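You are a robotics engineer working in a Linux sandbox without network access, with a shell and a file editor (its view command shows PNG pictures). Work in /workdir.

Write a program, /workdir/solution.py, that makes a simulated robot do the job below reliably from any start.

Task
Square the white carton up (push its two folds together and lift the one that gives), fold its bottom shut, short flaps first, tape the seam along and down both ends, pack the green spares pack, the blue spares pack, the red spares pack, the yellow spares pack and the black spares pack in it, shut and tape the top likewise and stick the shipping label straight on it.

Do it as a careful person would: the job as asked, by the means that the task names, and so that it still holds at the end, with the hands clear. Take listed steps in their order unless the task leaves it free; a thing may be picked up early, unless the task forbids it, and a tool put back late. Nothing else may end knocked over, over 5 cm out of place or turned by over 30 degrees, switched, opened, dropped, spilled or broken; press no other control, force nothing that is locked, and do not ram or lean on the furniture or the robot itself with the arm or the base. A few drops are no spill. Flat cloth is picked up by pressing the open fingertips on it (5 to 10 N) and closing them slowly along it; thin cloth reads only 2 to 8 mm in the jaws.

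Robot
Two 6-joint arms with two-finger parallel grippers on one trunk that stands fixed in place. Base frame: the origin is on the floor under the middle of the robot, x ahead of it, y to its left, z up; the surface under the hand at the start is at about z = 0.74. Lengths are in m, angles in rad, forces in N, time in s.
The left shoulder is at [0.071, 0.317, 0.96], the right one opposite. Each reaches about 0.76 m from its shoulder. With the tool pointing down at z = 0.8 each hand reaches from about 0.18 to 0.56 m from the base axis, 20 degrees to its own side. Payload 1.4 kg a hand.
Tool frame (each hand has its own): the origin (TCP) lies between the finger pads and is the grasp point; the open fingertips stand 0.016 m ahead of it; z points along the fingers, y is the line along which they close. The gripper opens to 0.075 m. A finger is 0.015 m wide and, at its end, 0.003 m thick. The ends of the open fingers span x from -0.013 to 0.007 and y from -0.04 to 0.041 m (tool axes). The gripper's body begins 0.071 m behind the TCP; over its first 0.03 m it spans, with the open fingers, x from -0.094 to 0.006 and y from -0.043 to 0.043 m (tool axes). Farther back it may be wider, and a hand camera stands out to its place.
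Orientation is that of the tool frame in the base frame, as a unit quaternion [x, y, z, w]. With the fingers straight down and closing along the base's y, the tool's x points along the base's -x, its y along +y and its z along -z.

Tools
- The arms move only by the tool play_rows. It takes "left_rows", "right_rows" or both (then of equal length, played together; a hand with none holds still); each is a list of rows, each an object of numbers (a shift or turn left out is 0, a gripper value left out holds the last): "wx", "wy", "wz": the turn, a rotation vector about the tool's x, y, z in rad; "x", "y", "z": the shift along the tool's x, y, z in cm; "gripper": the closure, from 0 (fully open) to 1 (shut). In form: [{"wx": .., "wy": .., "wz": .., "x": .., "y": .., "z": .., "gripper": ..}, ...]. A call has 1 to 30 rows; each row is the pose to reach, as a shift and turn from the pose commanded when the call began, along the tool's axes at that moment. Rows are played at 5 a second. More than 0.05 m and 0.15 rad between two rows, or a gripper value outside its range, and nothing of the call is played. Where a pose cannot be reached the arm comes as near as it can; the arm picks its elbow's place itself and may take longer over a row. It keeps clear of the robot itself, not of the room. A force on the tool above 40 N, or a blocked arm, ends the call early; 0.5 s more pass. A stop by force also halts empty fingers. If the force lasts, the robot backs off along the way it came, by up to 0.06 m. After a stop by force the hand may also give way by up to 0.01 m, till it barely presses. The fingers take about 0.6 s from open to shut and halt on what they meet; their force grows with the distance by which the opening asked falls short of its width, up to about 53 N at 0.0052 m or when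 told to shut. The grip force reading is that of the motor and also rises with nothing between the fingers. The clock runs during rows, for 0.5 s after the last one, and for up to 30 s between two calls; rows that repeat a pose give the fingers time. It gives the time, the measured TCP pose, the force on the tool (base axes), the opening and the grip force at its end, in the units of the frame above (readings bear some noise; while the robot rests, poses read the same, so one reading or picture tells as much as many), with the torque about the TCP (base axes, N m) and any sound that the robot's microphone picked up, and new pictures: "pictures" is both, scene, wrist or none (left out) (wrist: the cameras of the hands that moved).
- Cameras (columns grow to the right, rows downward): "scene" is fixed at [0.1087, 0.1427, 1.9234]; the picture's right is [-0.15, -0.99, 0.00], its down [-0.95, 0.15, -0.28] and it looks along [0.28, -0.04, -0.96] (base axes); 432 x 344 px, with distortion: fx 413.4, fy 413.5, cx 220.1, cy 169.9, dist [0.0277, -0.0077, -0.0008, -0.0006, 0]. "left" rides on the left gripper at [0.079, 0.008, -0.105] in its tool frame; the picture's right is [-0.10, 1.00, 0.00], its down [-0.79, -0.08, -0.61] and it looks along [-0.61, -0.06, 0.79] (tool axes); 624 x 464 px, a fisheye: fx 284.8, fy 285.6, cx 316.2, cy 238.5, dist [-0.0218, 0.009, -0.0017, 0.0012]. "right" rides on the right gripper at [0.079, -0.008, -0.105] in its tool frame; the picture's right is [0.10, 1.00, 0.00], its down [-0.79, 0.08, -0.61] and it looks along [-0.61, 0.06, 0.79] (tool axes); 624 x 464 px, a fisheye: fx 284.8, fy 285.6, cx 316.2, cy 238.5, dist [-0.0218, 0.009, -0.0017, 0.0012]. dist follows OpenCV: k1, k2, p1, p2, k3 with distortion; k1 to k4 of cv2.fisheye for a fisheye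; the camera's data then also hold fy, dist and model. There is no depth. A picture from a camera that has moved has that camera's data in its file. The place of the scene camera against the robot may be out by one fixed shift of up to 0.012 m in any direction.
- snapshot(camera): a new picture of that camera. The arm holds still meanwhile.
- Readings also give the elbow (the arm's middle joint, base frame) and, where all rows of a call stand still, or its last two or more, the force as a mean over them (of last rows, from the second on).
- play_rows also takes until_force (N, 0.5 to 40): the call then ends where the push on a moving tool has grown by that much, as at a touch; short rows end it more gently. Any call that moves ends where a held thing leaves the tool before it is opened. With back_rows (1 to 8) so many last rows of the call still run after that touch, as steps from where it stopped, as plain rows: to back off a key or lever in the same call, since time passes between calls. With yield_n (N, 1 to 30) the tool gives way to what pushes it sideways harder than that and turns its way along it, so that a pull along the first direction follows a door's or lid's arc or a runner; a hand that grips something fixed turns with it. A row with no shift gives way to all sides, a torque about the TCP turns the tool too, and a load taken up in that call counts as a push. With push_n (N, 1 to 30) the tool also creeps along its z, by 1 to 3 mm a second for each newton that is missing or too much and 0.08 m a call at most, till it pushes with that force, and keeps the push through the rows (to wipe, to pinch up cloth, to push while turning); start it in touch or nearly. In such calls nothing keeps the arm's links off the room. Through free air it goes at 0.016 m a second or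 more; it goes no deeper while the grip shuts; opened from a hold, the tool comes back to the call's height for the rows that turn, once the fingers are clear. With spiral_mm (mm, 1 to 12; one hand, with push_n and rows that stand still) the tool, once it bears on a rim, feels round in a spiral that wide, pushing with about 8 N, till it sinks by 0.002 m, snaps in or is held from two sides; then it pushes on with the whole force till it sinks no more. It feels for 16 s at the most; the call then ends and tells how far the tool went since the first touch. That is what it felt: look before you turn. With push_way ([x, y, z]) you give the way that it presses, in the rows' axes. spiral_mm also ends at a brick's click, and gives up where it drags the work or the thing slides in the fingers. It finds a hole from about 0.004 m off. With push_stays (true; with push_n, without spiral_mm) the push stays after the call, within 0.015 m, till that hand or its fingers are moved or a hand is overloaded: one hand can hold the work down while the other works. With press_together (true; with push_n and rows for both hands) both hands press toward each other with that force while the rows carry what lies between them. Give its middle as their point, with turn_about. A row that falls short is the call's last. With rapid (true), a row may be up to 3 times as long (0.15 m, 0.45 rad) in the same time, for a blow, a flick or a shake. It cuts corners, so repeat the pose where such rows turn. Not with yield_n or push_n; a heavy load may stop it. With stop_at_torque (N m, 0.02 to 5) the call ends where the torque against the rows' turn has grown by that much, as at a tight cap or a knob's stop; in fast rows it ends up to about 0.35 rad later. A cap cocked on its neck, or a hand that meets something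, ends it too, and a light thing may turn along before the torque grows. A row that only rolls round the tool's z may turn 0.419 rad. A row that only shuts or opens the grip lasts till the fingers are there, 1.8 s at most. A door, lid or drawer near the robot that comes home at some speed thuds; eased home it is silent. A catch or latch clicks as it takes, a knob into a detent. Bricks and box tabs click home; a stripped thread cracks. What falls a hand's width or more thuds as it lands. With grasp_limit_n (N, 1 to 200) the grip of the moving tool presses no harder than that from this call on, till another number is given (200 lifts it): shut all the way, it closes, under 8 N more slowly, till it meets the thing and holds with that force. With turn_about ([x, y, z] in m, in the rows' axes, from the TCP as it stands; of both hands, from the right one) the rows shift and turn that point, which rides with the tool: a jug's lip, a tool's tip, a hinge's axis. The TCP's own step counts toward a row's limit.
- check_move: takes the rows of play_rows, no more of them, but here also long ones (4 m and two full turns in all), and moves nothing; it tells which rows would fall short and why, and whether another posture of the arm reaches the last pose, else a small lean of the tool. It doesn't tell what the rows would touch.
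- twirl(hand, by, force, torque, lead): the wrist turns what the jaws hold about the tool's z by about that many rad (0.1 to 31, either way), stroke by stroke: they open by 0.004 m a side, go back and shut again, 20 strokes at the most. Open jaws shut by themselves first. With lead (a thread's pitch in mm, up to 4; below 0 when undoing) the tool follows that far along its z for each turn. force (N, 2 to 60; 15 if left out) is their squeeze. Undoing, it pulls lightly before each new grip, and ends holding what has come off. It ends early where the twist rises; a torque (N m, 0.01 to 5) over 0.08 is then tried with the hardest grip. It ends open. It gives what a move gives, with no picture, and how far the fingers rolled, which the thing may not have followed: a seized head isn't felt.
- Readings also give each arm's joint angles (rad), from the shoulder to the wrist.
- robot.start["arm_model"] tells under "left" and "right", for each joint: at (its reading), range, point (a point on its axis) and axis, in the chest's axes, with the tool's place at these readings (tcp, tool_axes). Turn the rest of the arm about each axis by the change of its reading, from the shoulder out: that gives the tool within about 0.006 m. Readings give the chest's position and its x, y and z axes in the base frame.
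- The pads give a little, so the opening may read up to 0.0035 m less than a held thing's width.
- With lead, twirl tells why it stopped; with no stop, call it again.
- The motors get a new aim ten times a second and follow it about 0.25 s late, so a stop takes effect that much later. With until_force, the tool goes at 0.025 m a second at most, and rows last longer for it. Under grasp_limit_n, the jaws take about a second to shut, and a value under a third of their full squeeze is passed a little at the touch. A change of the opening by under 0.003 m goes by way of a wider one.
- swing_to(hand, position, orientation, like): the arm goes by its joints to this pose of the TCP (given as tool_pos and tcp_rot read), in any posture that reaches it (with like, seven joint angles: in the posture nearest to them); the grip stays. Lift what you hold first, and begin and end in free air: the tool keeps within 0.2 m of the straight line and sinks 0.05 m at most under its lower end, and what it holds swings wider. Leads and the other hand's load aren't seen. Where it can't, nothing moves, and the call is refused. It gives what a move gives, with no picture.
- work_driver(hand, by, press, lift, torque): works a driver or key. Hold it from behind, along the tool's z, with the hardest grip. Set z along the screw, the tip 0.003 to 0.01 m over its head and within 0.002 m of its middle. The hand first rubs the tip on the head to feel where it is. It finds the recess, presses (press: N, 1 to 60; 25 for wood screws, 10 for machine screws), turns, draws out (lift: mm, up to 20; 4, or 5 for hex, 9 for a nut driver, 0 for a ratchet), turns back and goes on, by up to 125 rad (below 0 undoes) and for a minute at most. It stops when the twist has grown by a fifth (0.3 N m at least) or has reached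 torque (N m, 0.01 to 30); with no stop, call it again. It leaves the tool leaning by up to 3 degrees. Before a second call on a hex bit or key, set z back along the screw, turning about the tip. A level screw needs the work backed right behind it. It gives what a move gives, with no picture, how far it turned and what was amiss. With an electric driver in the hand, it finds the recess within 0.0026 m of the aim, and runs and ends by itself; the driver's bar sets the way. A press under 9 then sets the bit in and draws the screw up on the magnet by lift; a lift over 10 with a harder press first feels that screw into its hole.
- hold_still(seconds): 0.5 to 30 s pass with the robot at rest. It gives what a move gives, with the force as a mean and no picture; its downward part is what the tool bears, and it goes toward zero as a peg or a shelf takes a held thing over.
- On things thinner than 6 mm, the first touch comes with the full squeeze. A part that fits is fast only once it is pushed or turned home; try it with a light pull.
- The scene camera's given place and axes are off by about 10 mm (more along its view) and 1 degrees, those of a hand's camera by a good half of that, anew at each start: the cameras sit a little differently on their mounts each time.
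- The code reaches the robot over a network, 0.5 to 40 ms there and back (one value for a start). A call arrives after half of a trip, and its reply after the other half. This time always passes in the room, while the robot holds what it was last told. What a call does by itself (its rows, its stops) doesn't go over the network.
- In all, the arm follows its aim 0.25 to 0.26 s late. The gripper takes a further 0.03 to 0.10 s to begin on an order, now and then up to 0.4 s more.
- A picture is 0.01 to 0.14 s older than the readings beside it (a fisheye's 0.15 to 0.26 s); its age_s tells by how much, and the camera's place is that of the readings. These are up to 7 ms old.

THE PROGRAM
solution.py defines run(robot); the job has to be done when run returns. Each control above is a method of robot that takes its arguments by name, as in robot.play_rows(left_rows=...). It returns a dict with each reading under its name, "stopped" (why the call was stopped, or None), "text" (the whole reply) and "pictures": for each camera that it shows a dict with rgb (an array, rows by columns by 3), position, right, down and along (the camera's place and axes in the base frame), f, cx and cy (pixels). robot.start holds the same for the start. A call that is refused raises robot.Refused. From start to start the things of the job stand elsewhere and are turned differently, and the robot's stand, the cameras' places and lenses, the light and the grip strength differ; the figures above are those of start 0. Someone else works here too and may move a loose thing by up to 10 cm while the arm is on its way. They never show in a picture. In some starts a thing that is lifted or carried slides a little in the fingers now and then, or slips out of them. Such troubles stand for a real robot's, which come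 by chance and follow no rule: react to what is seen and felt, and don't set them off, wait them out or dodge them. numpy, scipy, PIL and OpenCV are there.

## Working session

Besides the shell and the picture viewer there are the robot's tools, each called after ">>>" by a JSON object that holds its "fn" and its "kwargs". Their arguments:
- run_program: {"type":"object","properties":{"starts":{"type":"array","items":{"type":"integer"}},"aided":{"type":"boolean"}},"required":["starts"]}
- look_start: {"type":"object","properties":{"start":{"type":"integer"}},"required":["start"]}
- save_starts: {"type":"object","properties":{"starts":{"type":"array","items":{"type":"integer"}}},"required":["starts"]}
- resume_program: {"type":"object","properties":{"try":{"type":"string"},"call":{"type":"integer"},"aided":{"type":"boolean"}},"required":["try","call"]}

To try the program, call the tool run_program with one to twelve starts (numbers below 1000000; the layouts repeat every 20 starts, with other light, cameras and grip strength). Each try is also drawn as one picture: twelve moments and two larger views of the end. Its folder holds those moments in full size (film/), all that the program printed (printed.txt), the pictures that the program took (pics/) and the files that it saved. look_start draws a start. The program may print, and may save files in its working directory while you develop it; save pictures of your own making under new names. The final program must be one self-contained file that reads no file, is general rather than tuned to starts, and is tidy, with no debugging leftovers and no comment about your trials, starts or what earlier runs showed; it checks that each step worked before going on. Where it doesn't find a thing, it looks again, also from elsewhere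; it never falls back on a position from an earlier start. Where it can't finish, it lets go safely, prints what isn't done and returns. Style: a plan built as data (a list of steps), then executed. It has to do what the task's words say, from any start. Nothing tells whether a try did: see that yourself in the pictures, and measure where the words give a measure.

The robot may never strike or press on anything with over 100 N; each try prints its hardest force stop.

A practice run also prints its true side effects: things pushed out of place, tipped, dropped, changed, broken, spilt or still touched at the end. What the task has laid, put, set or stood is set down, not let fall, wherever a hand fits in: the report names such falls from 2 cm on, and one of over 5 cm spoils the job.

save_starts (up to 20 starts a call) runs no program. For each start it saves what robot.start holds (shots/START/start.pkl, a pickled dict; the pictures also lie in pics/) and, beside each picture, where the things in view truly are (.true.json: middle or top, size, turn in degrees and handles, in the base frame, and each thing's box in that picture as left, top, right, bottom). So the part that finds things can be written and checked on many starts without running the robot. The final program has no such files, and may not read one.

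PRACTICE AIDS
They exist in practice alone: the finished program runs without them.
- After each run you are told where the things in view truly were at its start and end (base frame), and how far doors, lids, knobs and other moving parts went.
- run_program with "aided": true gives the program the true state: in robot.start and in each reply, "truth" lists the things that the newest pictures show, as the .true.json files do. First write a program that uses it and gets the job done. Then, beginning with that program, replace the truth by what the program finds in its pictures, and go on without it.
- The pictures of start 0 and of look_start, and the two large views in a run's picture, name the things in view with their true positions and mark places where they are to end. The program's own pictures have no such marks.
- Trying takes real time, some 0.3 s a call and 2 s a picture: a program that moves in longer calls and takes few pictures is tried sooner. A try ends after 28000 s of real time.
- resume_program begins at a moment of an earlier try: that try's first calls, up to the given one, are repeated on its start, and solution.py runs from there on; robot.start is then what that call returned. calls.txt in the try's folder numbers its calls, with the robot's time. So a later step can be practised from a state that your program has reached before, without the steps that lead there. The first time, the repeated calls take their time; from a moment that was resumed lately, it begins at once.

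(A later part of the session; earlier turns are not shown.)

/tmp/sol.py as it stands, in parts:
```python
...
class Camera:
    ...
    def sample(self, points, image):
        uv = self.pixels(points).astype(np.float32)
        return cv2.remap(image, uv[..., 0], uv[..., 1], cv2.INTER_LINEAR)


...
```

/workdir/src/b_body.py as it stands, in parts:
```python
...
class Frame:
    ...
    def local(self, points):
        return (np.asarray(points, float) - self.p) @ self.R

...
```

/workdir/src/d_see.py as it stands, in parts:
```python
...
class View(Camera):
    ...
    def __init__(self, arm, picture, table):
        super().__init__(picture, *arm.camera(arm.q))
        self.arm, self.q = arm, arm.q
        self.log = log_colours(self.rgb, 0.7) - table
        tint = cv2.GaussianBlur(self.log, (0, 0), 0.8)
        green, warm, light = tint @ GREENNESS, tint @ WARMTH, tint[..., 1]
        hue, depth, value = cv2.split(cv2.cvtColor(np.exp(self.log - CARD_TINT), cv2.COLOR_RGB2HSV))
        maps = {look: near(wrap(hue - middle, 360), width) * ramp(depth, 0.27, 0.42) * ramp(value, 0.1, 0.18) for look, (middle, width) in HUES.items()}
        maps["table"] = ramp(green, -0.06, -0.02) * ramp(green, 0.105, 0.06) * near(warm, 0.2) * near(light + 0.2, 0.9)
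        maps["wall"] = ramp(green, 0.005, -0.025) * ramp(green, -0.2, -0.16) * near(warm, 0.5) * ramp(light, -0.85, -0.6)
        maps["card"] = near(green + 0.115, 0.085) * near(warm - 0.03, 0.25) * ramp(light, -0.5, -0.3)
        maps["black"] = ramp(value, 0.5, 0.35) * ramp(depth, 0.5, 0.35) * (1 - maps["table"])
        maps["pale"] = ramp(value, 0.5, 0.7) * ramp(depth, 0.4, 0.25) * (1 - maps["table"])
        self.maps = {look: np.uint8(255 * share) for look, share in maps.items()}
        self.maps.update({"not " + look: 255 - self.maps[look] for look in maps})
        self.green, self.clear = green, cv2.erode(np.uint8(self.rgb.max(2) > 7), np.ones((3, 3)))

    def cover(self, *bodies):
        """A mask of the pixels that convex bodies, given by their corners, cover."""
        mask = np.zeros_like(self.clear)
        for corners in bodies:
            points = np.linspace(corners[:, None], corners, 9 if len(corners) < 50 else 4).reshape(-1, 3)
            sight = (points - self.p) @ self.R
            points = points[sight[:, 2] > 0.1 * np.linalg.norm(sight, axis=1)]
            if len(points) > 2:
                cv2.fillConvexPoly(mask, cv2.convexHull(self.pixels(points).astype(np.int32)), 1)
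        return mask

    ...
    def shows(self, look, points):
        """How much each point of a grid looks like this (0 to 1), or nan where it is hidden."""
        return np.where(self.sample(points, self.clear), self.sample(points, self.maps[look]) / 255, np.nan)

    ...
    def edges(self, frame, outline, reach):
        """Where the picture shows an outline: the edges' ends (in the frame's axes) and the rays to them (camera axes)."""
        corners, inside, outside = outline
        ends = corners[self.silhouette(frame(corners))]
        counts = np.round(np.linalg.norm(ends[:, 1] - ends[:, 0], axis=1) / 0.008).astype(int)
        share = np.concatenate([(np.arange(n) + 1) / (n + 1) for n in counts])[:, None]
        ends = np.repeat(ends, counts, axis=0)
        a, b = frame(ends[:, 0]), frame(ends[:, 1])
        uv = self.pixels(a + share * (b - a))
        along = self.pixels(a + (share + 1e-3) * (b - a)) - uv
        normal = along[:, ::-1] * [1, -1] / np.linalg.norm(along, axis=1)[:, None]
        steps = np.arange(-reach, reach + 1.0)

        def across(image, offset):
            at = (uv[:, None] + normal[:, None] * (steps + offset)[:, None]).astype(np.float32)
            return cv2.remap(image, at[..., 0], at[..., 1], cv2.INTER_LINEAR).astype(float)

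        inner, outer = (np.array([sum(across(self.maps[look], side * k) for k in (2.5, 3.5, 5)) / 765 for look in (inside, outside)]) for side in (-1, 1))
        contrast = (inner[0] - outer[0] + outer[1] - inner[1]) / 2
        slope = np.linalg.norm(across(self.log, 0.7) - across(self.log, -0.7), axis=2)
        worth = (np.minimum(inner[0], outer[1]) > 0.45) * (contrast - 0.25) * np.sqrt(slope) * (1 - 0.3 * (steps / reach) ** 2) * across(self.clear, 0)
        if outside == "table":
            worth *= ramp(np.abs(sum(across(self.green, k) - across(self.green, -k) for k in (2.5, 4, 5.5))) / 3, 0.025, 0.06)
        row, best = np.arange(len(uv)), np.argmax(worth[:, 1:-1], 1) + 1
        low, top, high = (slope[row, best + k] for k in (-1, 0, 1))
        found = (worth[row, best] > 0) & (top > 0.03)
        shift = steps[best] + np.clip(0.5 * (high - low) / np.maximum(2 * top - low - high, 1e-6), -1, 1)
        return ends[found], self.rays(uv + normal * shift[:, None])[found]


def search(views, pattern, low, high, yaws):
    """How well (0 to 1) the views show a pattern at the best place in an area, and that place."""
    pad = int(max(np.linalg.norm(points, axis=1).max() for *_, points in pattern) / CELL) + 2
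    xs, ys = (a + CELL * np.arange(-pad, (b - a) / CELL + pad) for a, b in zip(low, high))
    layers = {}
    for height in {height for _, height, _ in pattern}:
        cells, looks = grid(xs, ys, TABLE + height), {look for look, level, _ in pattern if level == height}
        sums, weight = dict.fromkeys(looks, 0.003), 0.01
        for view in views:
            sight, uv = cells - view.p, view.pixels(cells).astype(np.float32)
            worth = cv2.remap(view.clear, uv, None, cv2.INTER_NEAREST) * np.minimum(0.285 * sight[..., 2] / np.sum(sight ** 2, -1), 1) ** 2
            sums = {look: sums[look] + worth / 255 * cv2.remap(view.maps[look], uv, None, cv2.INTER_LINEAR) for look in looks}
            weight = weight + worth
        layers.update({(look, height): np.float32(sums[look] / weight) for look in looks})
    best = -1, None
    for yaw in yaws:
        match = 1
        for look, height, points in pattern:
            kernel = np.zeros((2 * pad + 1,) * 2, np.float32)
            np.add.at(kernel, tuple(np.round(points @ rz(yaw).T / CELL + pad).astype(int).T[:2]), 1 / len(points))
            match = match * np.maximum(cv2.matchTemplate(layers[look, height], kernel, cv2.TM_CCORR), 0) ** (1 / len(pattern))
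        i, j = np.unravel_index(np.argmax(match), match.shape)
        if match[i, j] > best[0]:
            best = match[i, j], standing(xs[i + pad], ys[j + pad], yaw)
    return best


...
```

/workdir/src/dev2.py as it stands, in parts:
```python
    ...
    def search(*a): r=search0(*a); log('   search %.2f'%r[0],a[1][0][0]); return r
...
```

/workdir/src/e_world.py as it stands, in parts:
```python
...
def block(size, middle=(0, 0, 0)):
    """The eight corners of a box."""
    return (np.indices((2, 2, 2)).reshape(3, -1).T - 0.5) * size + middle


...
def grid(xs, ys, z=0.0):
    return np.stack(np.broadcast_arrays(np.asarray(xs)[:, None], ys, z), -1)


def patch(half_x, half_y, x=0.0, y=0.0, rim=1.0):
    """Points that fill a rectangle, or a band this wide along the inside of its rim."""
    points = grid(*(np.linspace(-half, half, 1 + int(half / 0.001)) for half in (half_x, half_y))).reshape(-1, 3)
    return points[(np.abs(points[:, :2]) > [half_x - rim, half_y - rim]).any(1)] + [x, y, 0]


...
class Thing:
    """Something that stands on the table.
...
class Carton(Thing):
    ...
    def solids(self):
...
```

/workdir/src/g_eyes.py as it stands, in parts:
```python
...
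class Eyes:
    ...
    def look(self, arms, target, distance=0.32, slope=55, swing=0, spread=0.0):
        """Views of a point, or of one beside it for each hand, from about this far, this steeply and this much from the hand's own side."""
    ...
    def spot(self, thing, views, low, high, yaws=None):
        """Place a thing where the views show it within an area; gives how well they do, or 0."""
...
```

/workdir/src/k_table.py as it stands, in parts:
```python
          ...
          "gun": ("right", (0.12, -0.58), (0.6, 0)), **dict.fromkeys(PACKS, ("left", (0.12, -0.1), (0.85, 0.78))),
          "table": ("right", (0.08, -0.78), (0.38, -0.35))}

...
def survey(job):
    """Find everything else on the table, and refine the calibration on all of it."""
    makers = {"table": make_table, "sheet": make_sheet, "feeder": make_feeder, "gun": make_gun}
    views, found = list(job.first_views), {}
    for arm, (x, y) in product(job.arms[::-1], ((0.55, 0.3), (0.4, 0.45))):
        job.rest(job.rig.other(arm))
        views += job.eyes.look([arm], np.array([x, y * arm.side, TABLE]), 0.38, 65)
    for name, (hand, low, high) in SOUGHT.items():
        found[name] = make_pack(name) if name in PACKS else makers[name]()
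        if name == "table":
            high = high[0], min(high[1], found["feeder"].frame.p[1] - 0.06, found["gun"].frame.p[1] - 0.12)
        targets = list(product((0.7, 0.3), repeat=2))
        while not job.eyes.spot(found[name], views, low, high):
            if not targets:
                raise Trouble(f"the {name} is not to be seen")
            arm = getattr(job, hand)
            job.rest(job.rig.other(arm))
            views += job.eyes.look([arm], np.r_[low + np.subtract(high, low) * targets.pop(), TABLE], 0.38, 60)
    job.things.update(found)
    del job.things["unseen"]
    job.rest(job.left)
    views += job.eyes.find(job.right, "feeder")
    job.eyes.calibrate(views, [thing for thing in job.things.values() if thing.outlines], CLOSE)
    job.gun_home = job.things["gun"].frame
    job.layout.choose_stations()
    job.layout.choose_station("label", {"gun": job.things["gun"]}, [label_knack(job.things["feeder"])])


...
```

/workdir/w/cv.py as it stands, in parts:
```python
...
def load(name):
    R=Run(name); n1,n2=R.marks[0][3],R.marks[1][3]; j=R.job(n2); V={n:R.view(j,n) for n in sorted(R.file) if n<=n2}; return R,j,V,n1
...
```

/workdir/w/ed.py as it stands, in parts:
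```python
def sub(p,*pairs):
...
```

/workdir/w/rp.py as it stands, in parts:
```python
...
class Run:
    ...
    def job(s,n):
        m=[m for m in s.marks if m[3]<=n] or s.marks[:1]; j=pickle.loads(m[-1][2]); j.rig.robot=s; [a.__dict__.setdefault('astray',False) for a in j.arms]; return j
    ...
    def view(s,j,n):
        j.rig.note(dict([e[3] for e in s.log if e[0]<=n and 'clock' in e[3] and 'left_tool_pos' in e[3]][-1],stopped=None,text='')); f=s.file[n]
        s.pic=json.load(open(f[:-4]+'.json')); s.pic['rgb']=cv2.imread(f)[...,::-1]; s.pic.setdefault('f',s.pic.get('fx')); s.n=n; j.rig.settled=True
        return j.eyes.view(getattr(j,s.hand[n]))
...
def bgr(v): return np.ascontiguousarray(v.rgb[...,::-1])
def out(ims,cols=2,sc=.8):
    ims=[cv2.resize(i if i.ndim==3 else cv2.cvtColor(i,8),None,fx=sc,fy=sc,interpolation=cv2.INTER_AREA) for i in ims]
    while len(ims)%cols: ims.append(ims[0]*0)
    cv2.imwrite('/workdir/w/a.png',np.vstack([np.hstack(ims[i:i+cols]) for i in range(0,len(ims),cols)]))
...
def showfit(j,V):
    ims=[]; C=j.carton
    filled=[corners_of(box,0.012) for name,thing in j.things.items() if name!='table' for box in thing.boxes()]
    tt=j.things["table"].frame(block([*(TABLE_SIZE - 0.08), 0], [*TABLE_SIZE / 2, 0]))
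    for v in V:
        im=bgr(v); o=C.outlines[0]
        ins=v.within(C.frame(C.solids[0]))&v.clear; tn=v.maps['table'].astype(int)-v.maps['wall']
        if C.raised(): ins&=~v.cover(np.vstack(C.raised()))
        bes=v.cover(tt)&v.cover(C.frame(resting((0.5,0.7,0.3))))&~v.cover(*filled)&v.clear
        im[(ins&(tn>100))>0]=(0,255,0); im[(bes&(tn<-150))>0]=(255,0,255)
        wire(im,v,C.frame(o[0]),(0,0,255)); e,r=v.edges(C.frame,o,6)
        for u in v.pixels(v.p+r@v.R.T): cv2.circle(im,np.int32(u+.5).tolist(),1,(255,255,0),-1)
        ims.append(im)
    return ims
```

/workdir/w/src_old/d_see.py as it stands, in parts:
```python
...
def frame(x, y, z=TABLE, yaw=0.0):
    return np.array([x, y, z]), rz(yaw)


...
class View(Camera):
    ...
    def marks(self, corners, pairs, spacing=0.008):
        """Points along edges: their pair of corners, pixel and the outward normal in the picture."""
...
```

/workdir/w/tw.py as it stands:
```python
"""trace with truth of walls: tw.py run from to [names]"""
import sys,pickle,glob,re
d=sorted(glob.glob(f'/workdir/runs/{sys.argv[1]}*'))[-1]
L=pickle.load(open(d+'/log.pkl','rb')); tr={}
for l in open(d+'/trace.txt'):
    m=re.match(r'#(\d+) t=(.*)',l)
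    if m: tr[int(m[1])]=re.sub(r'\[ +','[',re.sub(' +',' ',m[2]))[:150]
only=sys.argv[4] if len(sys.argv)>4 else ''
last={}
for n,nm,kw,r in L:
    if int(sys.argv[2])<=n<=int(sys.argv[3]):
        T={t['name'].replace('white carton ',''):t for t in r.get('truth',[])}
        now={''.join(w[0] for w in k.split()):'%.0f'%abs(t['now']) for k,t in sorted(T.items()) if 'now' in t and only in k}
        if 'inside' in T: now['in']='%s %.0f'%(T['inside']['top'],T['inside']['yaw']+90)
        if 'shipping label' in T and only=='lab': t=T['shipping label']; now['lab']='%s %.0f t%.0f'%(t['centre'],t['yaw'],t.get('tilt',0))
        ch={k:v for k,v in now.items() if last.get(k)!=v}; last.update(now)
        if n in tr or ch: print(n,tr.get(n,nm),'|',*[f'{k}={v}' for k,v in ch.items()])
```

View /workdir/w/a.png

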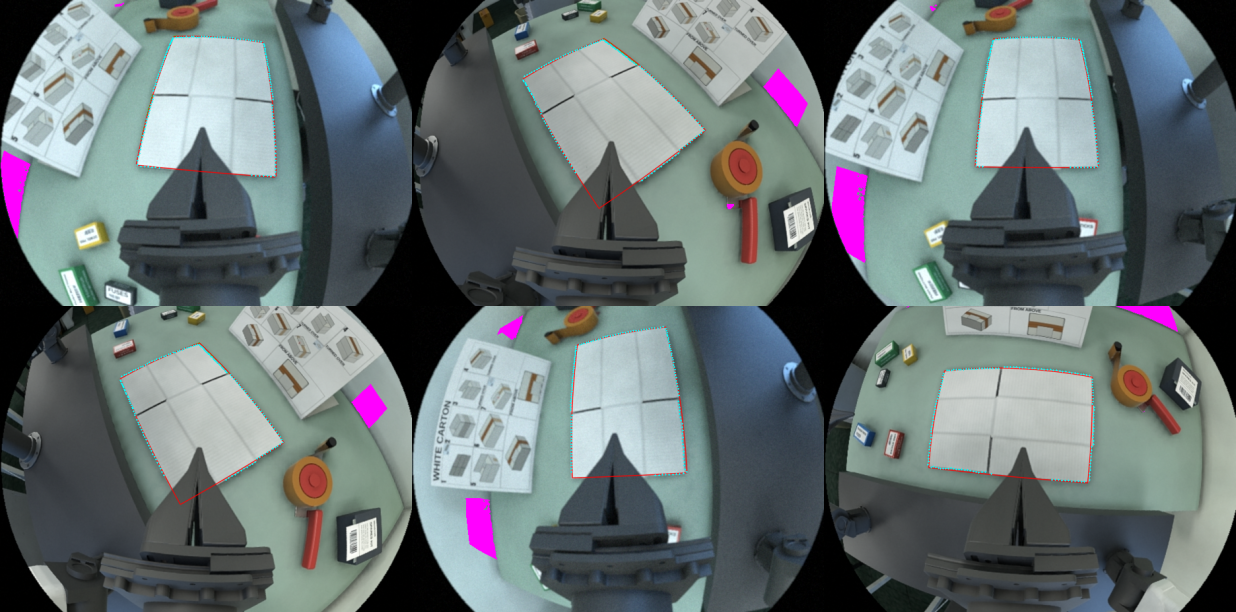

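```bash
cd /workdir/w; cat ../src/e_world.py; cat > t1.py <<'E'
from rp import *
for d in sorted(glob.glob('../runs/09[246]_*')):
    try: m=pickle.load(open(d+'/job.pkl','rb')); j=pickle.loads(m[1][2])
    except Exception as e: continue
    t=j.things['table'].frame; s=j.things['sheet'].frame; f=j.things['feeder'].frame;c=j.things['carton'].frame
    print(d[-11:],t.p[:2],'%.1f'%np.degrees(t.yaw),'sheet',t.local(s.p)[:2],'%.1f'%np.degrees(s.yaw),'feeder',t.local(f.p)[:2],'carton',t.local(c.p)[:2],'%.1f'%np.degrees(c.yaw))
E
python t1.py
```

```text
from b_body import *

HALF_WIDTH, HALF_LENGTH, HALF_DEPTH, FLAP, SKIN = 0.087, 0.122, 0.0505, 0.085, 0.002
HALF_TUBE = HALF_DEPTH + FLAP
SHORT_HINGE = -0.0035
LEFT_FOLD, RIGHT_FOLD = 0.1178, -0.286
PACKS = {"green": (0.09, 0.052, 0.04), "blue": (0.085, 0.05, 0.032), "red": (0.075, 0.045, 0.026),
         "yellow": (0.062, 0.04, 0.03), "black": (0.06, 0.036, 0.024)}
LABEL = (0.114, 0.076, 0.0)
FEEDER_TOP = 0.075
ROLL, ROLLER = np.array([0.13, 0.027, 0.029]), np.array([0.232, -0.03, 0.029])
TABLE_SIZE = np.array([0.7, 1.2])


def block(size, middle=(0, 0, 0)):
    """The eight corners of a box."""
    return (np.indices((2, 2, 2)).reshape(3, -1).T - 0.5) * size + middle


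def resting(size, x=0.0, y=0.0):
    return block(size, (x, y, size[2] / 2))


def corners_of(box, margin=0.0):
    return Frame(box[:, 3], box[:, :3])(block(2 * (box[:, 4] + margin)))


def drum(middle, radius, heights, count=20):
    return np.array([middle + rz(a) @ [radius, 0, z] for a in np.arange(count) * 2 * np.pi / count for z in heights])


def grid(xs, ys, z=0.0):
    return np.stack(np.broadcast_arrays(np.asarray(xs)[:, None], ys, z), -1)


def patch(half_x, half_y, x=0.0, y=0.0, rim=1.0):
    """Points that fill a rectangle, or a band this wide along the inside of its rim."""
    points = grid(*(np.linspace(-half, half, 1 + int(half / 0.001)) for half in (half_x, half_y))).reshape(-1, 3)
    return points[(np.abs(points[:, :2]) > [half_x - rim, half_y - rim]).any(1)] + [x, y, 0]


def ring(inner, outer, middle):
    points = patch(outer, outer)
    return points[np.abs(2 * np.linalg.norm(points, axis=1) - inner - outer) <= outer - inner] + middle * [1, 1, 0]


class Thing:
    """Something that stands on the table.

    solids are the corners of the boxes that it fills; outlines are (corners, look inside, look outside) of convex parts
    whose edges show in pictures; pattern is (look, height, points) for what shows from above, at one of its yaws (degrees).
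    A thing that gets carried has a width in the jaws, and a weight that acts at its middle.
    """

    def __init__(self, solids, outlines=(), pattern=(), yaws=(), width=0.0, weight=0.0, frame=None):
        self.solids, self.outlines, self.pattern, self.yaws = solids, outlines, pattern, yaws
        self.width, self.weight, self.frame = width, weight, frame

    @property
    def centre(self):
        return np.vstack(self.solids).mean(0)

    @property
    def size(self):
        return np.ptp(np.vstack(self.solids), axis=0)

    def boxes(self):
        return [self.frame.box(np.ptp(part, axis=0), (part.max(0) + part.min(0)) / 2) for part in self.solids]

    def balls(self):
        """Balls, in its own axes, that outline it."""
        balls = []
        for part in self.solids:
            radius = np.clip(np.ptp(part, axis=0).min() / 2, 0.002, 0.016)
            steps = [np.linspace(a + radius, b - radius, 1 + int((b - a) / 0.033)) for a, b in zip(part.min(0), part.max(0))]
            balls += [[*middle, radius] for middle in product(*steps)]
        return np.array(balls)

    def moved(self, frame):
        return Thing(self.solids, self.outlines, frame=frame)


def make_pack(colour, face="label"):
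    """A spares pack with its label, its base or a side up."""
    length, width, height = size = np.take(PACKS[colour], (0, 2, 1) if face == "side" else (0, 1, 2))
    return Thing([resting(size)], [(resting(size), "not table", "table")],
                 [(colour, height, patch(length / 2, width / 2, rim=0.005)),
                  ("pale" if face == "label" else colour, height, patch(length / 2 - 0.008, width / 2 - 0.008)),
                  ("table", height / 2, patch(length / 2 + 0.025, width / 2 + 0.025, rim=0.012))], range(0, 180, 8), width, 0.7)


def make_gun():
    """The tape gun lying on its side, x along the handle from the handle's middle."""
    handle = block((0.124, 0.023, 0.032), (0, 0, ROLL[2]))
    roll = [block(size, ROLL) for size in ((0.106, 0.06, 0.056), (0.06, 0.106, 0.056))]
    return Thing([handle, *roll, block((0.07, 0.036, 0.056), ROLLER + [-0.021, 0.004, 0])],
                 [(handle, "red", "not red"), (drum(ROLL, 0.053, (-0.024, 0.024)), "tape", "table")],
                 [("red", 0.045, patch(0.055, 0.008)), ("tape", 0.054, ring(0.039, 0.05, ROLL)), ("red", 0.055, ring(0, 0.033, ROLL))],
                 range(0, 360, 8), 0.023, 3.8)


def make_feeder():
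    """The label feeder, x along the offered label from that label's middle and away from its free end."""
    label = block(LABEL, (0, 0, FEEDER_TOP))
    return Thing([resting((0.118, 0.12, FEEDER_TOP), 0.027), label], [(label, "card", "not card")],
                 [("pale", FEEDER_TOP, patch(0.055, 0.036, rim=0.006)), ("black", FEEDER_TOP, patch(0.008, 0.05, 0.07)),
                  ("black", FEEDER_TOP, np.r_[patch(0.04, 0.006, 0.02, 0.048), patch(0.04, 0.006, 0.02, -0.048)]),
                  ("pale", FEEDER_TOP, patch(0.008, 0.034, -0.046))], range(-72, 73, 6))


def make_sheet():
    """The instruction sheet that leans back on its stand, from the middle of its foot."""
    steps = [resting((0.2 - 0.025 * k, 0.43, 0.045 * (k + 1)), 0.1 + 0.0125 * k) for k in range(6)]
    face = np.array([[0.15 * k, y, 0.003 + 0.255 * k] for y in (-0.21, 0.21) for k in (0, 1)])
    return Thing(steps, [(face, "card", "table")],
                 [("card", 0, patch(0.008, 0.2, 0.012)), ("table", 0, patch(0.008, 0.2, -0.012))]
                 + [("table", 0, patch(0.01, 0.02, 0, y)) for y in (-0.24, 0.24)], range(-21, 22, 3))


def make_table():
    """The table from its near right corner, with the wall that may stand at its right end."""
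    return Thing([block((2.0, 0.2, 2.0), (0.3, -0.1, 0))], [],
                 [("table", 0, patch(0.012, 0.4, 0.014, 0.4)), ("not table", 0, patch(0.012, 0.4, -0.014, 0.4)),
                  ("table", 0, patch(0.25, 0.012, 0.25, 0.014)), ("not table", 0, patch(0.25, 0.012, 0.25, -0.014))], range(-4, 5, 2))


def overturned(name):
    """The other ways in which a thing may lie once it has fallen."""
    return [make_pack(name, face) for face in ("label", "side", "base")] if name in PACKS else []


UNSEEN = Thing([resting((1.0, 2.0, 0.08), 0.6), resting((0.5, 2.0, 0.3), 0.8), block((2.0, 0.2, 2.0), (0.5, -0.57, 0))], frame=standing(0, 0, 0))
FLAP_WAYS = {"far": X, "near": -X, "left": Y, "right": -Y}
FLAT_SECTION = [(LEFT_FOLD, 0), (LEFT_FOLD, 0.0078), (-0.05, 0.0137), (RIGHT_FOLD, 0.0137), (RIGHT_FOLD, 0.006), (-0.12, 0)]
SECTION = [(a * (HALF_WIDTH + notch), b * (HALF_LENGTH - notch)) for a, b, notch in product((1, -1), (1, -1), (SKIN, -SKIN))]


class Carton(Thing):
    """The carton; its frame lies on the table under its body's middle, y along its long side.

    Its stance is flat, tube (lying, both ends open), on flaps (bottom up), on side (bottom shut) or upright; slant is
    the angle between its walls; flaps holds the angles, in degrees, of the flaps that are uppermost.
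    """

    def __init__(self, frame, stance="flat", slant=90, shut=0):
        self.frame, self.stance, self.slant = frame, stance, 2 if stance == "flat" else slant
        self.flaps = dict.fromkeys(FLAP_WAYS, shut) if stance in ("on flaps", "upright") else {}
        self.hollow = False

    def but(self, **changes):
        other = deepcopy(self)
        vars(other).update(changes)
        return other

    def off(self, other):
        """How far its ends are from those of another."""
        ends = [Y * HALF_LENGTH, -Y * HALF_LENGTH]
        return np.linalg.norm(self.frame(ends) - other.frame(ends), axis=1).max()

    @property
    def solids(self):
        if self.stance == "flat":
            return [np.array([[x, y, z] for x in (-HALF_TUBE, HALF_TUBE) for y, z in FLAT_SECTION])]
        if self.stance in ("tube", "on side"):
            ends = -HALF_TUBE, HALF_TUBE if self.stance == "tube" else HALF_DEPTH + SKIN
            wall = rx(rad(90 - self.slant))[:, 2]
            return [np.array([[x, y, 0] + wall * (z + HALF_WIDTH + SKIN) for x in ends for z, y in SECTION])]
        return [np.array([self.skew[:, 0] * x + [0, y, z] for x, y in SECTION for z in (0, self.top.p[2] - TABLE + SKIN)])]

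    @property
    def skew(self):
        """How the end walls of the standing carton are turned out of square."""
        return rz(rad(self.slant - 90))

    @property
    def outlines(self):
        looks = ("card", "not card") if self.stance == "flat" else ("wall", "table")
        return [(np.vstack(self.solids + [self.frame.local(flap) for flap in self.raised()]), *looks)]

    @property
    def middle(self):
        return self.frame.then(UP * {"on flaps": HALF_TUBE + 0.0005, "upright": HALF_DEPTH + SKIN}.get(self.stance, HALF_WIDTH + SKIN))

    @property
    def top(self):
        """A frame between the hinges of the upper long flaps."""
        return self.middle.then(UP * HALF_DEPTH)

    def flap_boxes(self):
        boxes = []
        for name, angle in self.flaps.items():
            way = FLAP_WAYS[name]
            out, half = (HALF_WIDTH, HALF_LENGTH) if way[0] else (HALF_LENGTH, HALF_WIDTH)
            place, facing = (self.skew @ way * out, way) if way[0] else (way * out + UP * SHORT_HINGE, self.skew @ way)
            hinge = self.top.then(place, axes(UP, facing) @ ry(-rad(angle)))
            boxes.append(hinge.box((2 * SKIN, 2 * half - 0.01, FLAP), UP * FLAP / 2))
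        return boxes

    def raised(self):
        """The corners of the flaps that stand straight up."""
        return [corners_of(box) for box, angle in zip(self.flap_boxes(), self.flaps.values()) if angle == 0]

    def boxes(self):
        if not self.hollow:
            return super().boxes() + self.flap_boxes()
        height = self.top.p[2] - TABLE + FLAP
        return [self.frame.box(np.where(way, 0.02, [0.2, 0.27, height]), way * [HALF_WIDTH + 0.008, HALF_LENGTH + 0.008, 0] + UP * height / 2)
                for way in FLAP_WAYS.values()]


FLAT_MIDDLE = (LEFT_FOLD + RIGHT_FOLD) / 2
FLAT_PATTERN = [("card", 0.01, patch(0.133, 0.2, rim=0.04)), ("not card", 0.0, patch(0.16, 0.227, rim=0.022))]
092_start48 [ 0.302 -0.531] 0.0 sheet [0.484 0.626] -0.1 feeder [0.305 0.177] carton [0.198 0.721] 0.2
092_start49 [ 0.203 -0.48 ] 0.0 sheet [0.423 0.511] -9.7 feeder [0.263 0.133] carton [0.134 0.708] -2.2
092_start50 [ 0.2  -0.63] 0.0 sheet [0.488 0.624] -0.0 feeder [0.253 0.169] carton [0.177 0.704] -14.7
092_start51 [ 0.248 -0.681] 0.0 sheet [0.43  0.639] 7.6 feeder [0.273 0.156] carton [0.138 0.706] 14.7
092_start52 [ 0.251 -0.687] 0.0 sheet [0.483 0.619] 1.2 feeder [0.312 0.17 ] carton [0.192 0.721] -13.7
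092_start53 [ 0.137 -0.672] -4.0 sheet [0.389 0.618] 4.1 feeder [0.273 0.158] carton [0.16  0.728] 19.5
092_start54 [ 0.29  -0.672] -2.0 sheet [0.433 0.508] -1.7 feeder [0.387 0.145] carton [0.085 0.721] 6.9
092_start55 [ 0.266 -0.486] 2.0 sheet [0.47  0.597] -1.9 feeder [0.435 0.281] carton [0.172 0.777] -0.9
092_start56 [ 0.302 -0.528] 0.0 sheet [0.471 0.685] -2.9 feeder [0.334 0.171] carton [0.174 0.687] 20.0
092_start59 [ 0.203 -0.585] 0.0 sheet [0.484 0.629] -0.0 feeder [0.303 0.179] carton [0.197 0.724] 0.3
094_start57 [ 0.251 -0.633] 0.0 sheet [0.406 0.712] 0.7 feeder [0.416 0.179] carton [0.14  0.688] 8.8
094_start58 [ 0.137 -0.618] -4.0 sheet [0.454 0.645] -0.1 feeder [0.305 0.185] carton [0.161 0.72 ] 0.3
094_start60 [ 0.251 -0.582] 0.0 sheet [0.476 0.626] 1.8 feeder [0.373 0.167] carton [0.114 0.734] 17.0
094_start61 [ 0.377 -0.666] -2.0 sheet [0.201 0.672] -5.1 feeder [0.134 0.137] carton [-0.139  0.708] 0.7
094_start62 [ 0.164 -0.471] -2.0 sheet [0.453 0.586] 0.4 feeder [0.183 0.16 ] carton [0.124 0.752] 20.6
094_start63 [ 0.152 -0.525] -2.0 sheet [0.43  0.607] -1.4 feeder [0.249 0.133] carton [0.173 0.72 ] 0.6
094_start64 [ 0.2   -0.627] 0.0 sheet [0.484 0.621] -0.2 feeder [0.305 0.172] carton [0.197 0.716] 0.1
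094_start65 [ 0.203 -0.579] 0.0 sheet [0.475 0.656] 2.5 feeder [0.191 0.145] carton [0.156 0.709] -11.1
094_start66 [ 0.203 -0.528] 0.0 sheet [0.483 0.624] -0.4 feeder [0.329 0.159] carton [0.19  0.738] 18.7
094_start67 [ 0.299 -0.588] 0.0 sheet [0.472 0.679] -3.1 feeder [0.24  0.149] carton [0.149 0.729] 1.9
096_start57 [ 0.248 -0.636] 0.0 sheet [0.41  0.717] 0.8 feeder [0.421 0.179] carton [0.143 0.691] 8.9
096_start61 [ 0.377 -0.666] -2.0 sheet [0.202 0.672] -5.2 feeder [0.134 0.137] carton [-0.138  0.708] 0.6
096_start65 [ 0.203 -0.579] 0.0 sheet [0.475 0.652] 2.5 feeder [0.191 0.145] carton [0.156 0.709] -11.1
096_start67 [ 0.299 -0.585] 0.0 sheet [0.473 0.675] -3.2 feeder [0.24  0.146] carton [0.15  0.726] 1.9
096_start68 [ 0.302 -0.531] 0.0 sheet [0.484 0.627] 0.2 feeder [0.306 0.176] carton [0.198 0.721] 0.4
096_start69 [ 0.203 -0.48 ] 0.0 sheet [0.423 0.511] -9.7 feeder [0.263 0.133] carton [0.133 0.708] -2.2
096_start70 [ 0.203 -0.633] 0.0 sheet [0.486 0.628] -0.1 feeder [0.25  0.171] carton [0.174 0.707] -14.7
096_start71 [ 0.251 -0.681] 0.0 sheet [0.428 0.641] 7.8 feeder [0.271 0.156] carton [0.135 0.707] 14.9
096_start72 [ 0.251 -0.681] 0.0 sheet [0.483 0.613] 1.1 feeder [0.311 0.166] carton [0.192 0.715] -13.8
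096_start73 [ 0.14  -0.675] -2.0 sheet [0.406 0.607] 4.3 feeder [0.275 0.152] carton [0.181 0.725] 19.6
096_start75 [ 0.266 -0.486] 2.0 sheet [0.471 0.597] -1.8 feeder [0.437 0.28 ] carton [0.172 0.778] -0.9
```

```bash
cd /workdir/w; grep -n "TABLE_SIZE\|\"table\"\]" ../src/*.py | cut -c1-170; cat > tab.py <<'E'
from rp import *
half=TABLE_SIZE/2
pat=[("table",0,patch(*half-0.002,rim=0.024)),("not table",0,patch(*half+0.026,rim=0.024)),("table",0,patch(0.3,0.012,0,0.014-half[1])),("not table",0,patch(0.3,0.012,0,-0.014-half[1]))]
ims=[]
for name in sys.argv[1:]:
    r=Run(name); n1=r.marks[1][3]; j0=r.job(r.marks[0][3]); j=r.job(n1)
    V=[r.view(j0,n) for n in r.file if n<=70]
    t0=time.time(); m,f=search(V,pat,np.array([0.03,-0.78])+half,np.array([0.38,-0.35])+half,rad(range(-4,5,1)))
    t=j.things['table'].frame
    print(name,'%.2f'%m,f(np.r_[-half,0])[:2],'%.0f'%np.degrees(f.yaw),'old',t.p[:2],'%.0f'%np.degrees(t.yaw),'%.1fs'%(time.time()-t0))
    xs,ys=np.arange(1.1,-0.05,-0.004),np.arange(0.9,-0.85,-0.004); g=grid(xs,ys,TABLE); S=0;W=1e-6
    for v in V:
        s=g-v.p; w=(v.sample(g,v.clear)*np.minimum(0.285*s[...,2]/np.sum(s**2,-1),1)**2)[...,None]; S=S+w*v.sample(g,bgr(v)); W=W+w
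    im=np.uint8(S/W); c=f(block([*TABLE_SIZE,0]))[[0,2,6,4]]
    cv2.polylines(im,[np.int32(np.c_[(0.9-c[:,1])/0.004,(1.1-c[:,0])/0.004])],1,(0,0,255)); cv2.putText(im,name[-2:],(5,20),0,.6,(0,255,255)); ims.append(im)
out(ims,4,.75)
E
python tab.py 096_start61 096_start73 094_start58 094_start62 094_start63 092_start54 096_start75 096_start72 096_start69 092_start56 094_start60 092_start59
```

```text
../src/d_see.py:42:        maps["table"] = ramp(green, -0.06, -0.02) * ramp(green, 0.105, 0.06) * near(warm, 0.2) * near(light + 0.2, 0.9)
../src/d_see.py:45:        maps["black"] = ramp(value, 0.5, 0.35) * ramp(depth, 0.5, 0.35) * (1 - maps["table"])
../src/d_see.py:46:        maps["pale"] = ramp(value, 0.5, 0.7) * ramp(depth, 0.4, 0.25) * (1 - maps["table"])
../src/e_world.py:12:TABLE_SIZE = np.array([0.7, 1.2])
../src/f_plan.py:85:        spot = self.things["table"].frame.local(Frame(*arm.pose(q))(arm.load[1]))
../src/f_plan.py:86:        return np.min(TABLE_SIZE / 2 - np.abs(spot[:2] - TABLE_SIZE / 2)) - 0.06
../src/g_eyes.py:122:        table_top = self.things["table"].frame(block([*(TABLE_SIZE - [0.14, 0.1]), 0], [*TABLE_SIZE / 2, 0]))
../src/g_eyes.py:130:            tableness = view.maps["table"].astype(int) - view.maps["wall"]
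../src/i_layout.py:159:        thing, table = self.things[name], self.things["table"].frame
../src/i_layout.py:163:            on_table = np.abs(table.local(frame(np.vstack(thing.solids[-3:])))[:, :2] - TABLE_SIZE / 2) < TABLE_SIZE / 2 - 0.02
096_start61 0.65 [ 0.141 -0.678] 0 old [ 0.377 -0.666] -2 0.8s
096_start73 0.63 [ 0.137 -0.678] -1 old [ 0.14  -0.675] -2 0.8s
094_start58 0.70 [ 0.144 -0.633] 0 old [ 0.137 -0.618] -4 0.8s
094_start62 0.73 [ 0.164 -0.483] 1 old [ 0.164 -0.471] -2 0.7s
094_start63 0.69 [ 0.167 -0.537] 1 old [ 0.152 -0.525] -2 0.7s
092_start54 0.70 [ 0.29  -0.675] -1 old [ 0.29  -0.672] -2 0.8s
096_start75 0.77 [ 0.26 -0.48] 1 old [ 0.266 -0.486] 2 0.8s
096_start72 0.73 [ 0.252 -0.678] 0 old [ 0.251 -0.681] 0 0.8s
096_start69 0.76 [ 0.209 -0.483] 1 old [ 0.203 -0.48 ] 0 0.7s
092_start56 0.73 [ 0.3   -0.528] 0 old [ 0.302 -0.528] 0 0.7s
094_start60 0.73 [ 0.249 -0.582] 0 old [ 0.251 -0.582] 0 0.7s
092_start59 0.78 [ 0.204 -0.585] 0 old [ 0.203 -0.585] 0 0.7s
```

View /workdir/w/a.png

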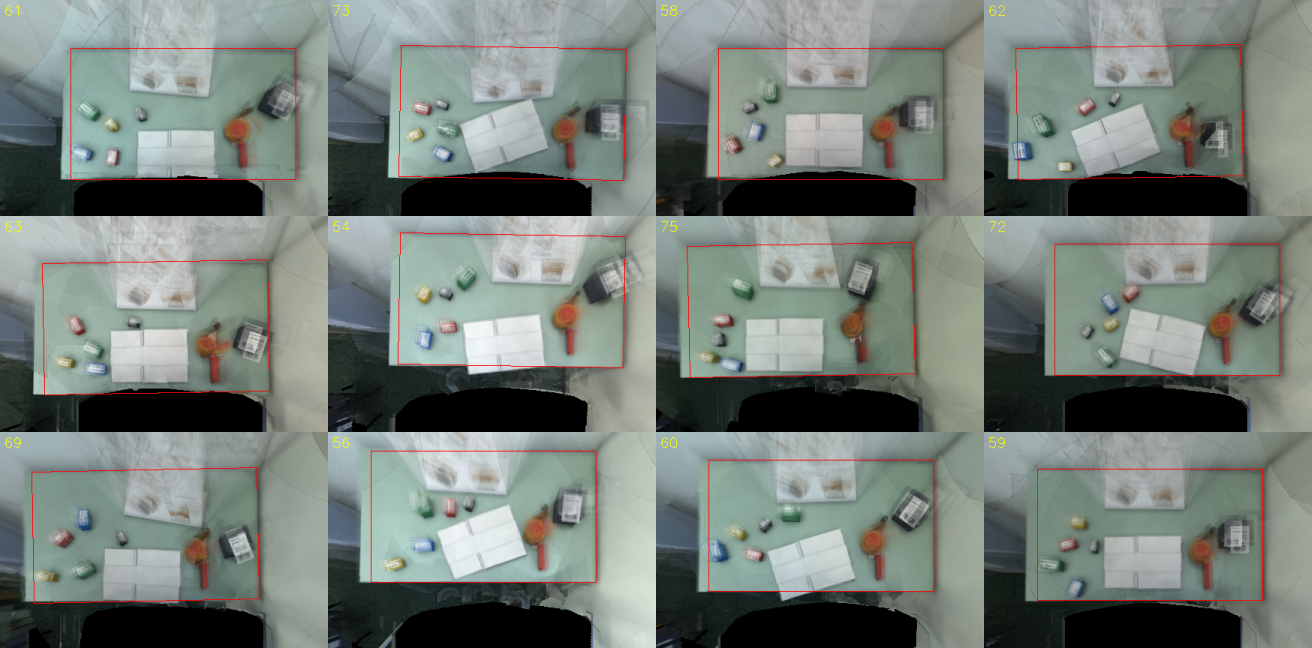

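```bash
cd /workdir/w; cat ed.py | head -20; cat > e1.py <<'E'
from ed import *
sub('e_world','TABLE_SIZE = np.array([0.7, 1.2])','HALF_TABLE = np.array([0.35, 0.625])',
'''    """The table from its near right corner...range(-4, 5, 2))''',
'''    """The table from its middle, with the wall that may stand at its right end."""
    end = -HALF_TABLE[1]
    return Thing([block((2.0, 0.2, 2.0), (0, end - 0.1, 0))], [],
                 [("table", 0, patch(*HALF_TABLE - 0.002, rim=0.024)), ("not table", 0, patch(*HALF_TABLE + 0.026, rim=0.024)),
                  ("table", 0, patch(0.3, 0.012, 0, end + 0.014)), ("not table", 0, patch(0.3, 0.012, 0, end - 0.014))], range(-4, 5))''')
sub('f_plan','np.min(TABLE_SIZE / 2 - np.abs(spot[:2] - TABLE_SIZE / 2))','np.min(HALF_TABLE - np.abs(spot[:2]))')
sub('g_eyes','block([*(TABLE_SIZE - [0.14, 0.1]), 0], [*TABLE_SIZE / 2, 0])','block([*2 * (HALF_TABLE - 0.06), 0])')
sub('i_layout','np.abs(table.local(frame(np.vstack(thing.solids[-3:])))[:, :2] - TABLE_SIZE / 2) < TABLE_SIZE / 2 - 0.02','np.abs(table.local(frame(np.vstack(thing.solids[-3:])))[:, :2]) < HALF_TABLE - 0.02')
sub('k_table','("right", (0.08, -0.78), (0.38, -0.35))','("right", (0.38, -0.15), (0.73, 0.25))',
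'''        if name == "table":
            high = high[0], min(high[1], found["feeder"].frame.p[1] - 0.06, found["gun"].frame.p[1] - 0.12)
''','')
sub('d_see','''        self.maps.update({"not " + look: 255 - self.maps[look] for look in maps})
''','','''    def cover(self, *bodies):''','''    def map(self, look):
        return 255 - self.maps[look[4:]] if look.startswith("not ") else self.maps[look]

    def cover(self, *bodies):''','self.sample(points, self.maps[look])','self.sample(points, self.map(look))','across(self.maps[look], side * k)','across(self.map(look), side * k)','cv2.remap(view.maps[look], uv','cv2.remap(view.map(look), uv')
E
python e1.py; sed -i 's/tt=j.things\["table"\].frame(block(\[\*(TABLE_SIZE - 0.08), 0\], \[\*TABLE_SIZE \/ 2, 0\]))/tt=j.things["table"].frame(block([*2*(HALF_TABLE-.06),0]))/' rp.py; grep -n "TABLE_SIZE" *.py | cut -c1-100; cat ../src/m_label.py; grep -n "LABEL\|label" ../src/h_poses.py | cut -c1-220; python tw.py 096_start65 484 500 | cut -c1-200
```

```text
def sub(p,*pairs):
    p='/workdir/src/'+p+'.py' if '/' not in p else p
    s=open(p).read()
    for a,b in zip(pairs[::2],pairs[1::2]):
        if '...' in a and a not in s:
            h,t=a.split('...'); assert s.count(h)==1,(p,h,s.count(h)); i=s.index(h); j=s.index(t,i+len(h))+len(t) if t else len(s); s=s[:i]+b+s[j:]
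        else:
            assert s.count(a)==1,(p,a,s.count(a)); s=s.replace(a,b)
    open(p,'w').write(s)
dry2.py:45:    cv2.polylines(im,[cv2.convexHull(px(J.things['table'].frame(block([*TABLE_SIZE,0],[*T
e1.py:2:sub('e_world','TABLE_SIZE = np.array([0.7, 1.2])','HALF_TABLE = np.array([0.35, 0.625])',
e1.py:9:sub('f_plan','np.min(TABLE_SIZE / 2 - np.abs(spot[:2] - TABLE_SIZE / 2))','np.min(HALF_TABLE
e1.py:10:sub('g_eyes','block([*(TABLE_SIZE - [0.14, 0.1]), 0], [*TABLE_SIZE / 2, 0])','block([*2 * (
e1.py:11:sub('i_layout','np.abs(table.local(frame(np.vstack(thing.solids[-3:])))[:, :2] - TABLE_SIZE
tab.py:2:half=TABLE_SIZE/2
tab.py:14:    im=np.uint8(S/W); c=f(block([*TABLE_SIZE,0]))[[0,2,6,4]]
from l_carton import *


def check_label_held(job):
    if job.right.width < 0.0001:
        raise Trouble("the label is not in the right hand")


def lay_label(job):
    """Peel the label off its feeder and lay it lengthwise on the near half of the top, its free end first."""
    left, right = job.arms
    job.rest(left)
    knack, gun = label_knack(job.things["feeder"]), job.things["gun"]
    rooms = [job.layout.try_knack(knack, job.carton, {**job.things, "gun": gun.moved(frame)})[0] for frame in (gun.frame, job.gun_home)]
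    if rooms[0] < min(rooms[1], knack.enough) - 0.002:
        return_gun(job)
    job.eyes.find(right, "feeder")
    tilt, *hold = job.layout.style(knack)
    offered = offered_label(job.things["feeder"])
    before, *pinch = label_pinching(offered, tilt, *hold)
    job.go({right: before})
    job.move({right: pinch}, speed=0.03, rest=3)
    job.move({right: label_holding(offered, LABEL_PEEL, tilt, *hold)}, speed=0.03)
    check_label_held(job)
    right.burden = np.c_[Frame(right.goal.p, right.goal.R).local(right.goal.spot + DANGLING_LABEL @ offered.R.T), np.full(len(DANGLING_LABEL), 0.02)]
    job.go({right: label_holding(label_place(job.carton.top), LABEL_LAY, LABEL_TILT, *hold)[0]}, speed=0.15)
    job.eyes.find_carton([left])
    check_label_held(job)
    place = label_place(job.carton.top)
    job.move({right: label_holding(place, LABEL_LAY, LABEL_TILT, *hold)}, speed=0.04)
    right.burden = NOTHING
    pin = lambda *style: [dabbing(left, place(X * 0.025), style, up, grip=1) for up in (0.04, 0)]
    over, on = pin(*job.planner.choose(left, "pin the label", DAB_STYLES, pin, touch=["carton"], width=0))
    job.go({left: over})
    job.move({left: [on, on.but(push=-6 * UP)]}, speed=0.05)
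    job.move({right: label_holding(place, [(0, 0.005)], LABEL_TILT, *hold, 0.011)}, rest=2)
    job.move({right: label_holding(place, [(-0.04, 0.007)], LABEL_TILT, *hold, 0.011)}, speed=0.02)
    job.move({right: right.goal.but(UP * 0.05)})
    job.move({left: [on, over]}, speed=0.05)
    job.eyes.label_slant(locate(job))


def press_label(job):
    """Press the label down all over."""
    left = job.left
    if job.retrying:
        locate(job)
    top, dab = job.carton.top, ((0.02, 0), (0, 0), (0, 10), (0, 10), (0, 0), (0.02, 0))
    job.go({left: label_pressing(left, top, 0.045, 0.04)})
    job.move({left: [label_pressing(left, top, along, *key) for along in np.linspace(0.045, -0.045, 6) for key in dab]}, speed=0.06)
    if abs(job.eyes.label_slant(locate(job))) > 8:
        print("Not done: the shipping label is stuck on, but not straight.")
13:LABEL_SPOT, LABEL_PINCH, LABEL_TILT = -0.042, -0.041, 27
15:# The way of the fingertips that hold the label: along it and over it, from where they are when it lies flat.
16:LABEL_PEEL = [(-0.016, 0.005), (-0.046, 0.015), (-0.056, 0.05), (-0.04, 0.13)]
17:LABEL_LAY = [(0.021, 0.12), (0.021, 0.075), (0.016, 0.05), (0.006, 0.025), (0, 0.006)]
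18:DANGLING_LABEL = np.array([[x, y, z] for x, z in ((0.03, -0.02), (0.055, -0.045), (0.07, -0.07)) for y in (-0.025, 0.025)])
156:def label_place(top):
157:    return top.then([LABEL_SPOT, 0, SKIN], rz(np.pi / 2))
160:def label_pressing(arm, top, along, up=0.0, force=0.0):
161:    """The left fingertips, spread across the label on the carton."""
162:    return aimed(label_place(top), [along, 0, up], rz(-np.pi / 2) @ inward(arm, 180, 10, -1), push=-UP * force, grip=closure_for(0.045))
165:def offered_label(feeder):
169:def label_holding(frame, way, tilt, slew, camera, gap=0.0):
170:    """The right fingertips, this far apart, with the lower one under the near end of a label that lies in this frame."""
172:    return [aimed(frame, [LABEL_PINCH + along, 0, up], R, TIP + Y * camera * gap / 2, grip=closure_for(gap)) for along, up in way]
175:def label_pinching(frame, tilt, *hold):
176:    """In under the label's free end, up to it, and shut on it."""
179:    return (label_holding(frame, [(-0.036, -depth), (0, -depth)], tilt, *hold, gaps[0])
180:            + [label_holding(frame, [(0, 0)], tilt, *hold, gap)[0] for gap in gaps])
484 snapshot | bbf=90 btf=90 bw=91 ftf=90 lbf=90 ltf=90 lw=89 rtf=90 rw=89
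485 play_rows | fbf=90
486 999 rest:36 L e[1 -1 0] F[1 0 -2] w59.8 m0.20  |
488 1006 lay_label:17 R e[-2 -3 -2] F[2 2 -1] w59.8 m0.39  |
492 1015 lay_label:21 R e[-2 2 -3] F[1 0 2] w70.7 m0.40  |
493 1020 lay_label:22 R e[0 0 0] F[-5 0 4] w0.2 m0.44 stopped in row 21 (right hand): the force on the tool passed its limit at 40 N (the readings are fro |
496 1026 rest:36 L e[-1 0 0] F[2 1 1] w59.8 m0.20 R e[3 0 0] F[0 0 -2] w0.2 m0.19  |
497 1028 lay_label:17 R e[-2 -2 -2] F[0 -1 1] w0.2 m0.39  |
```

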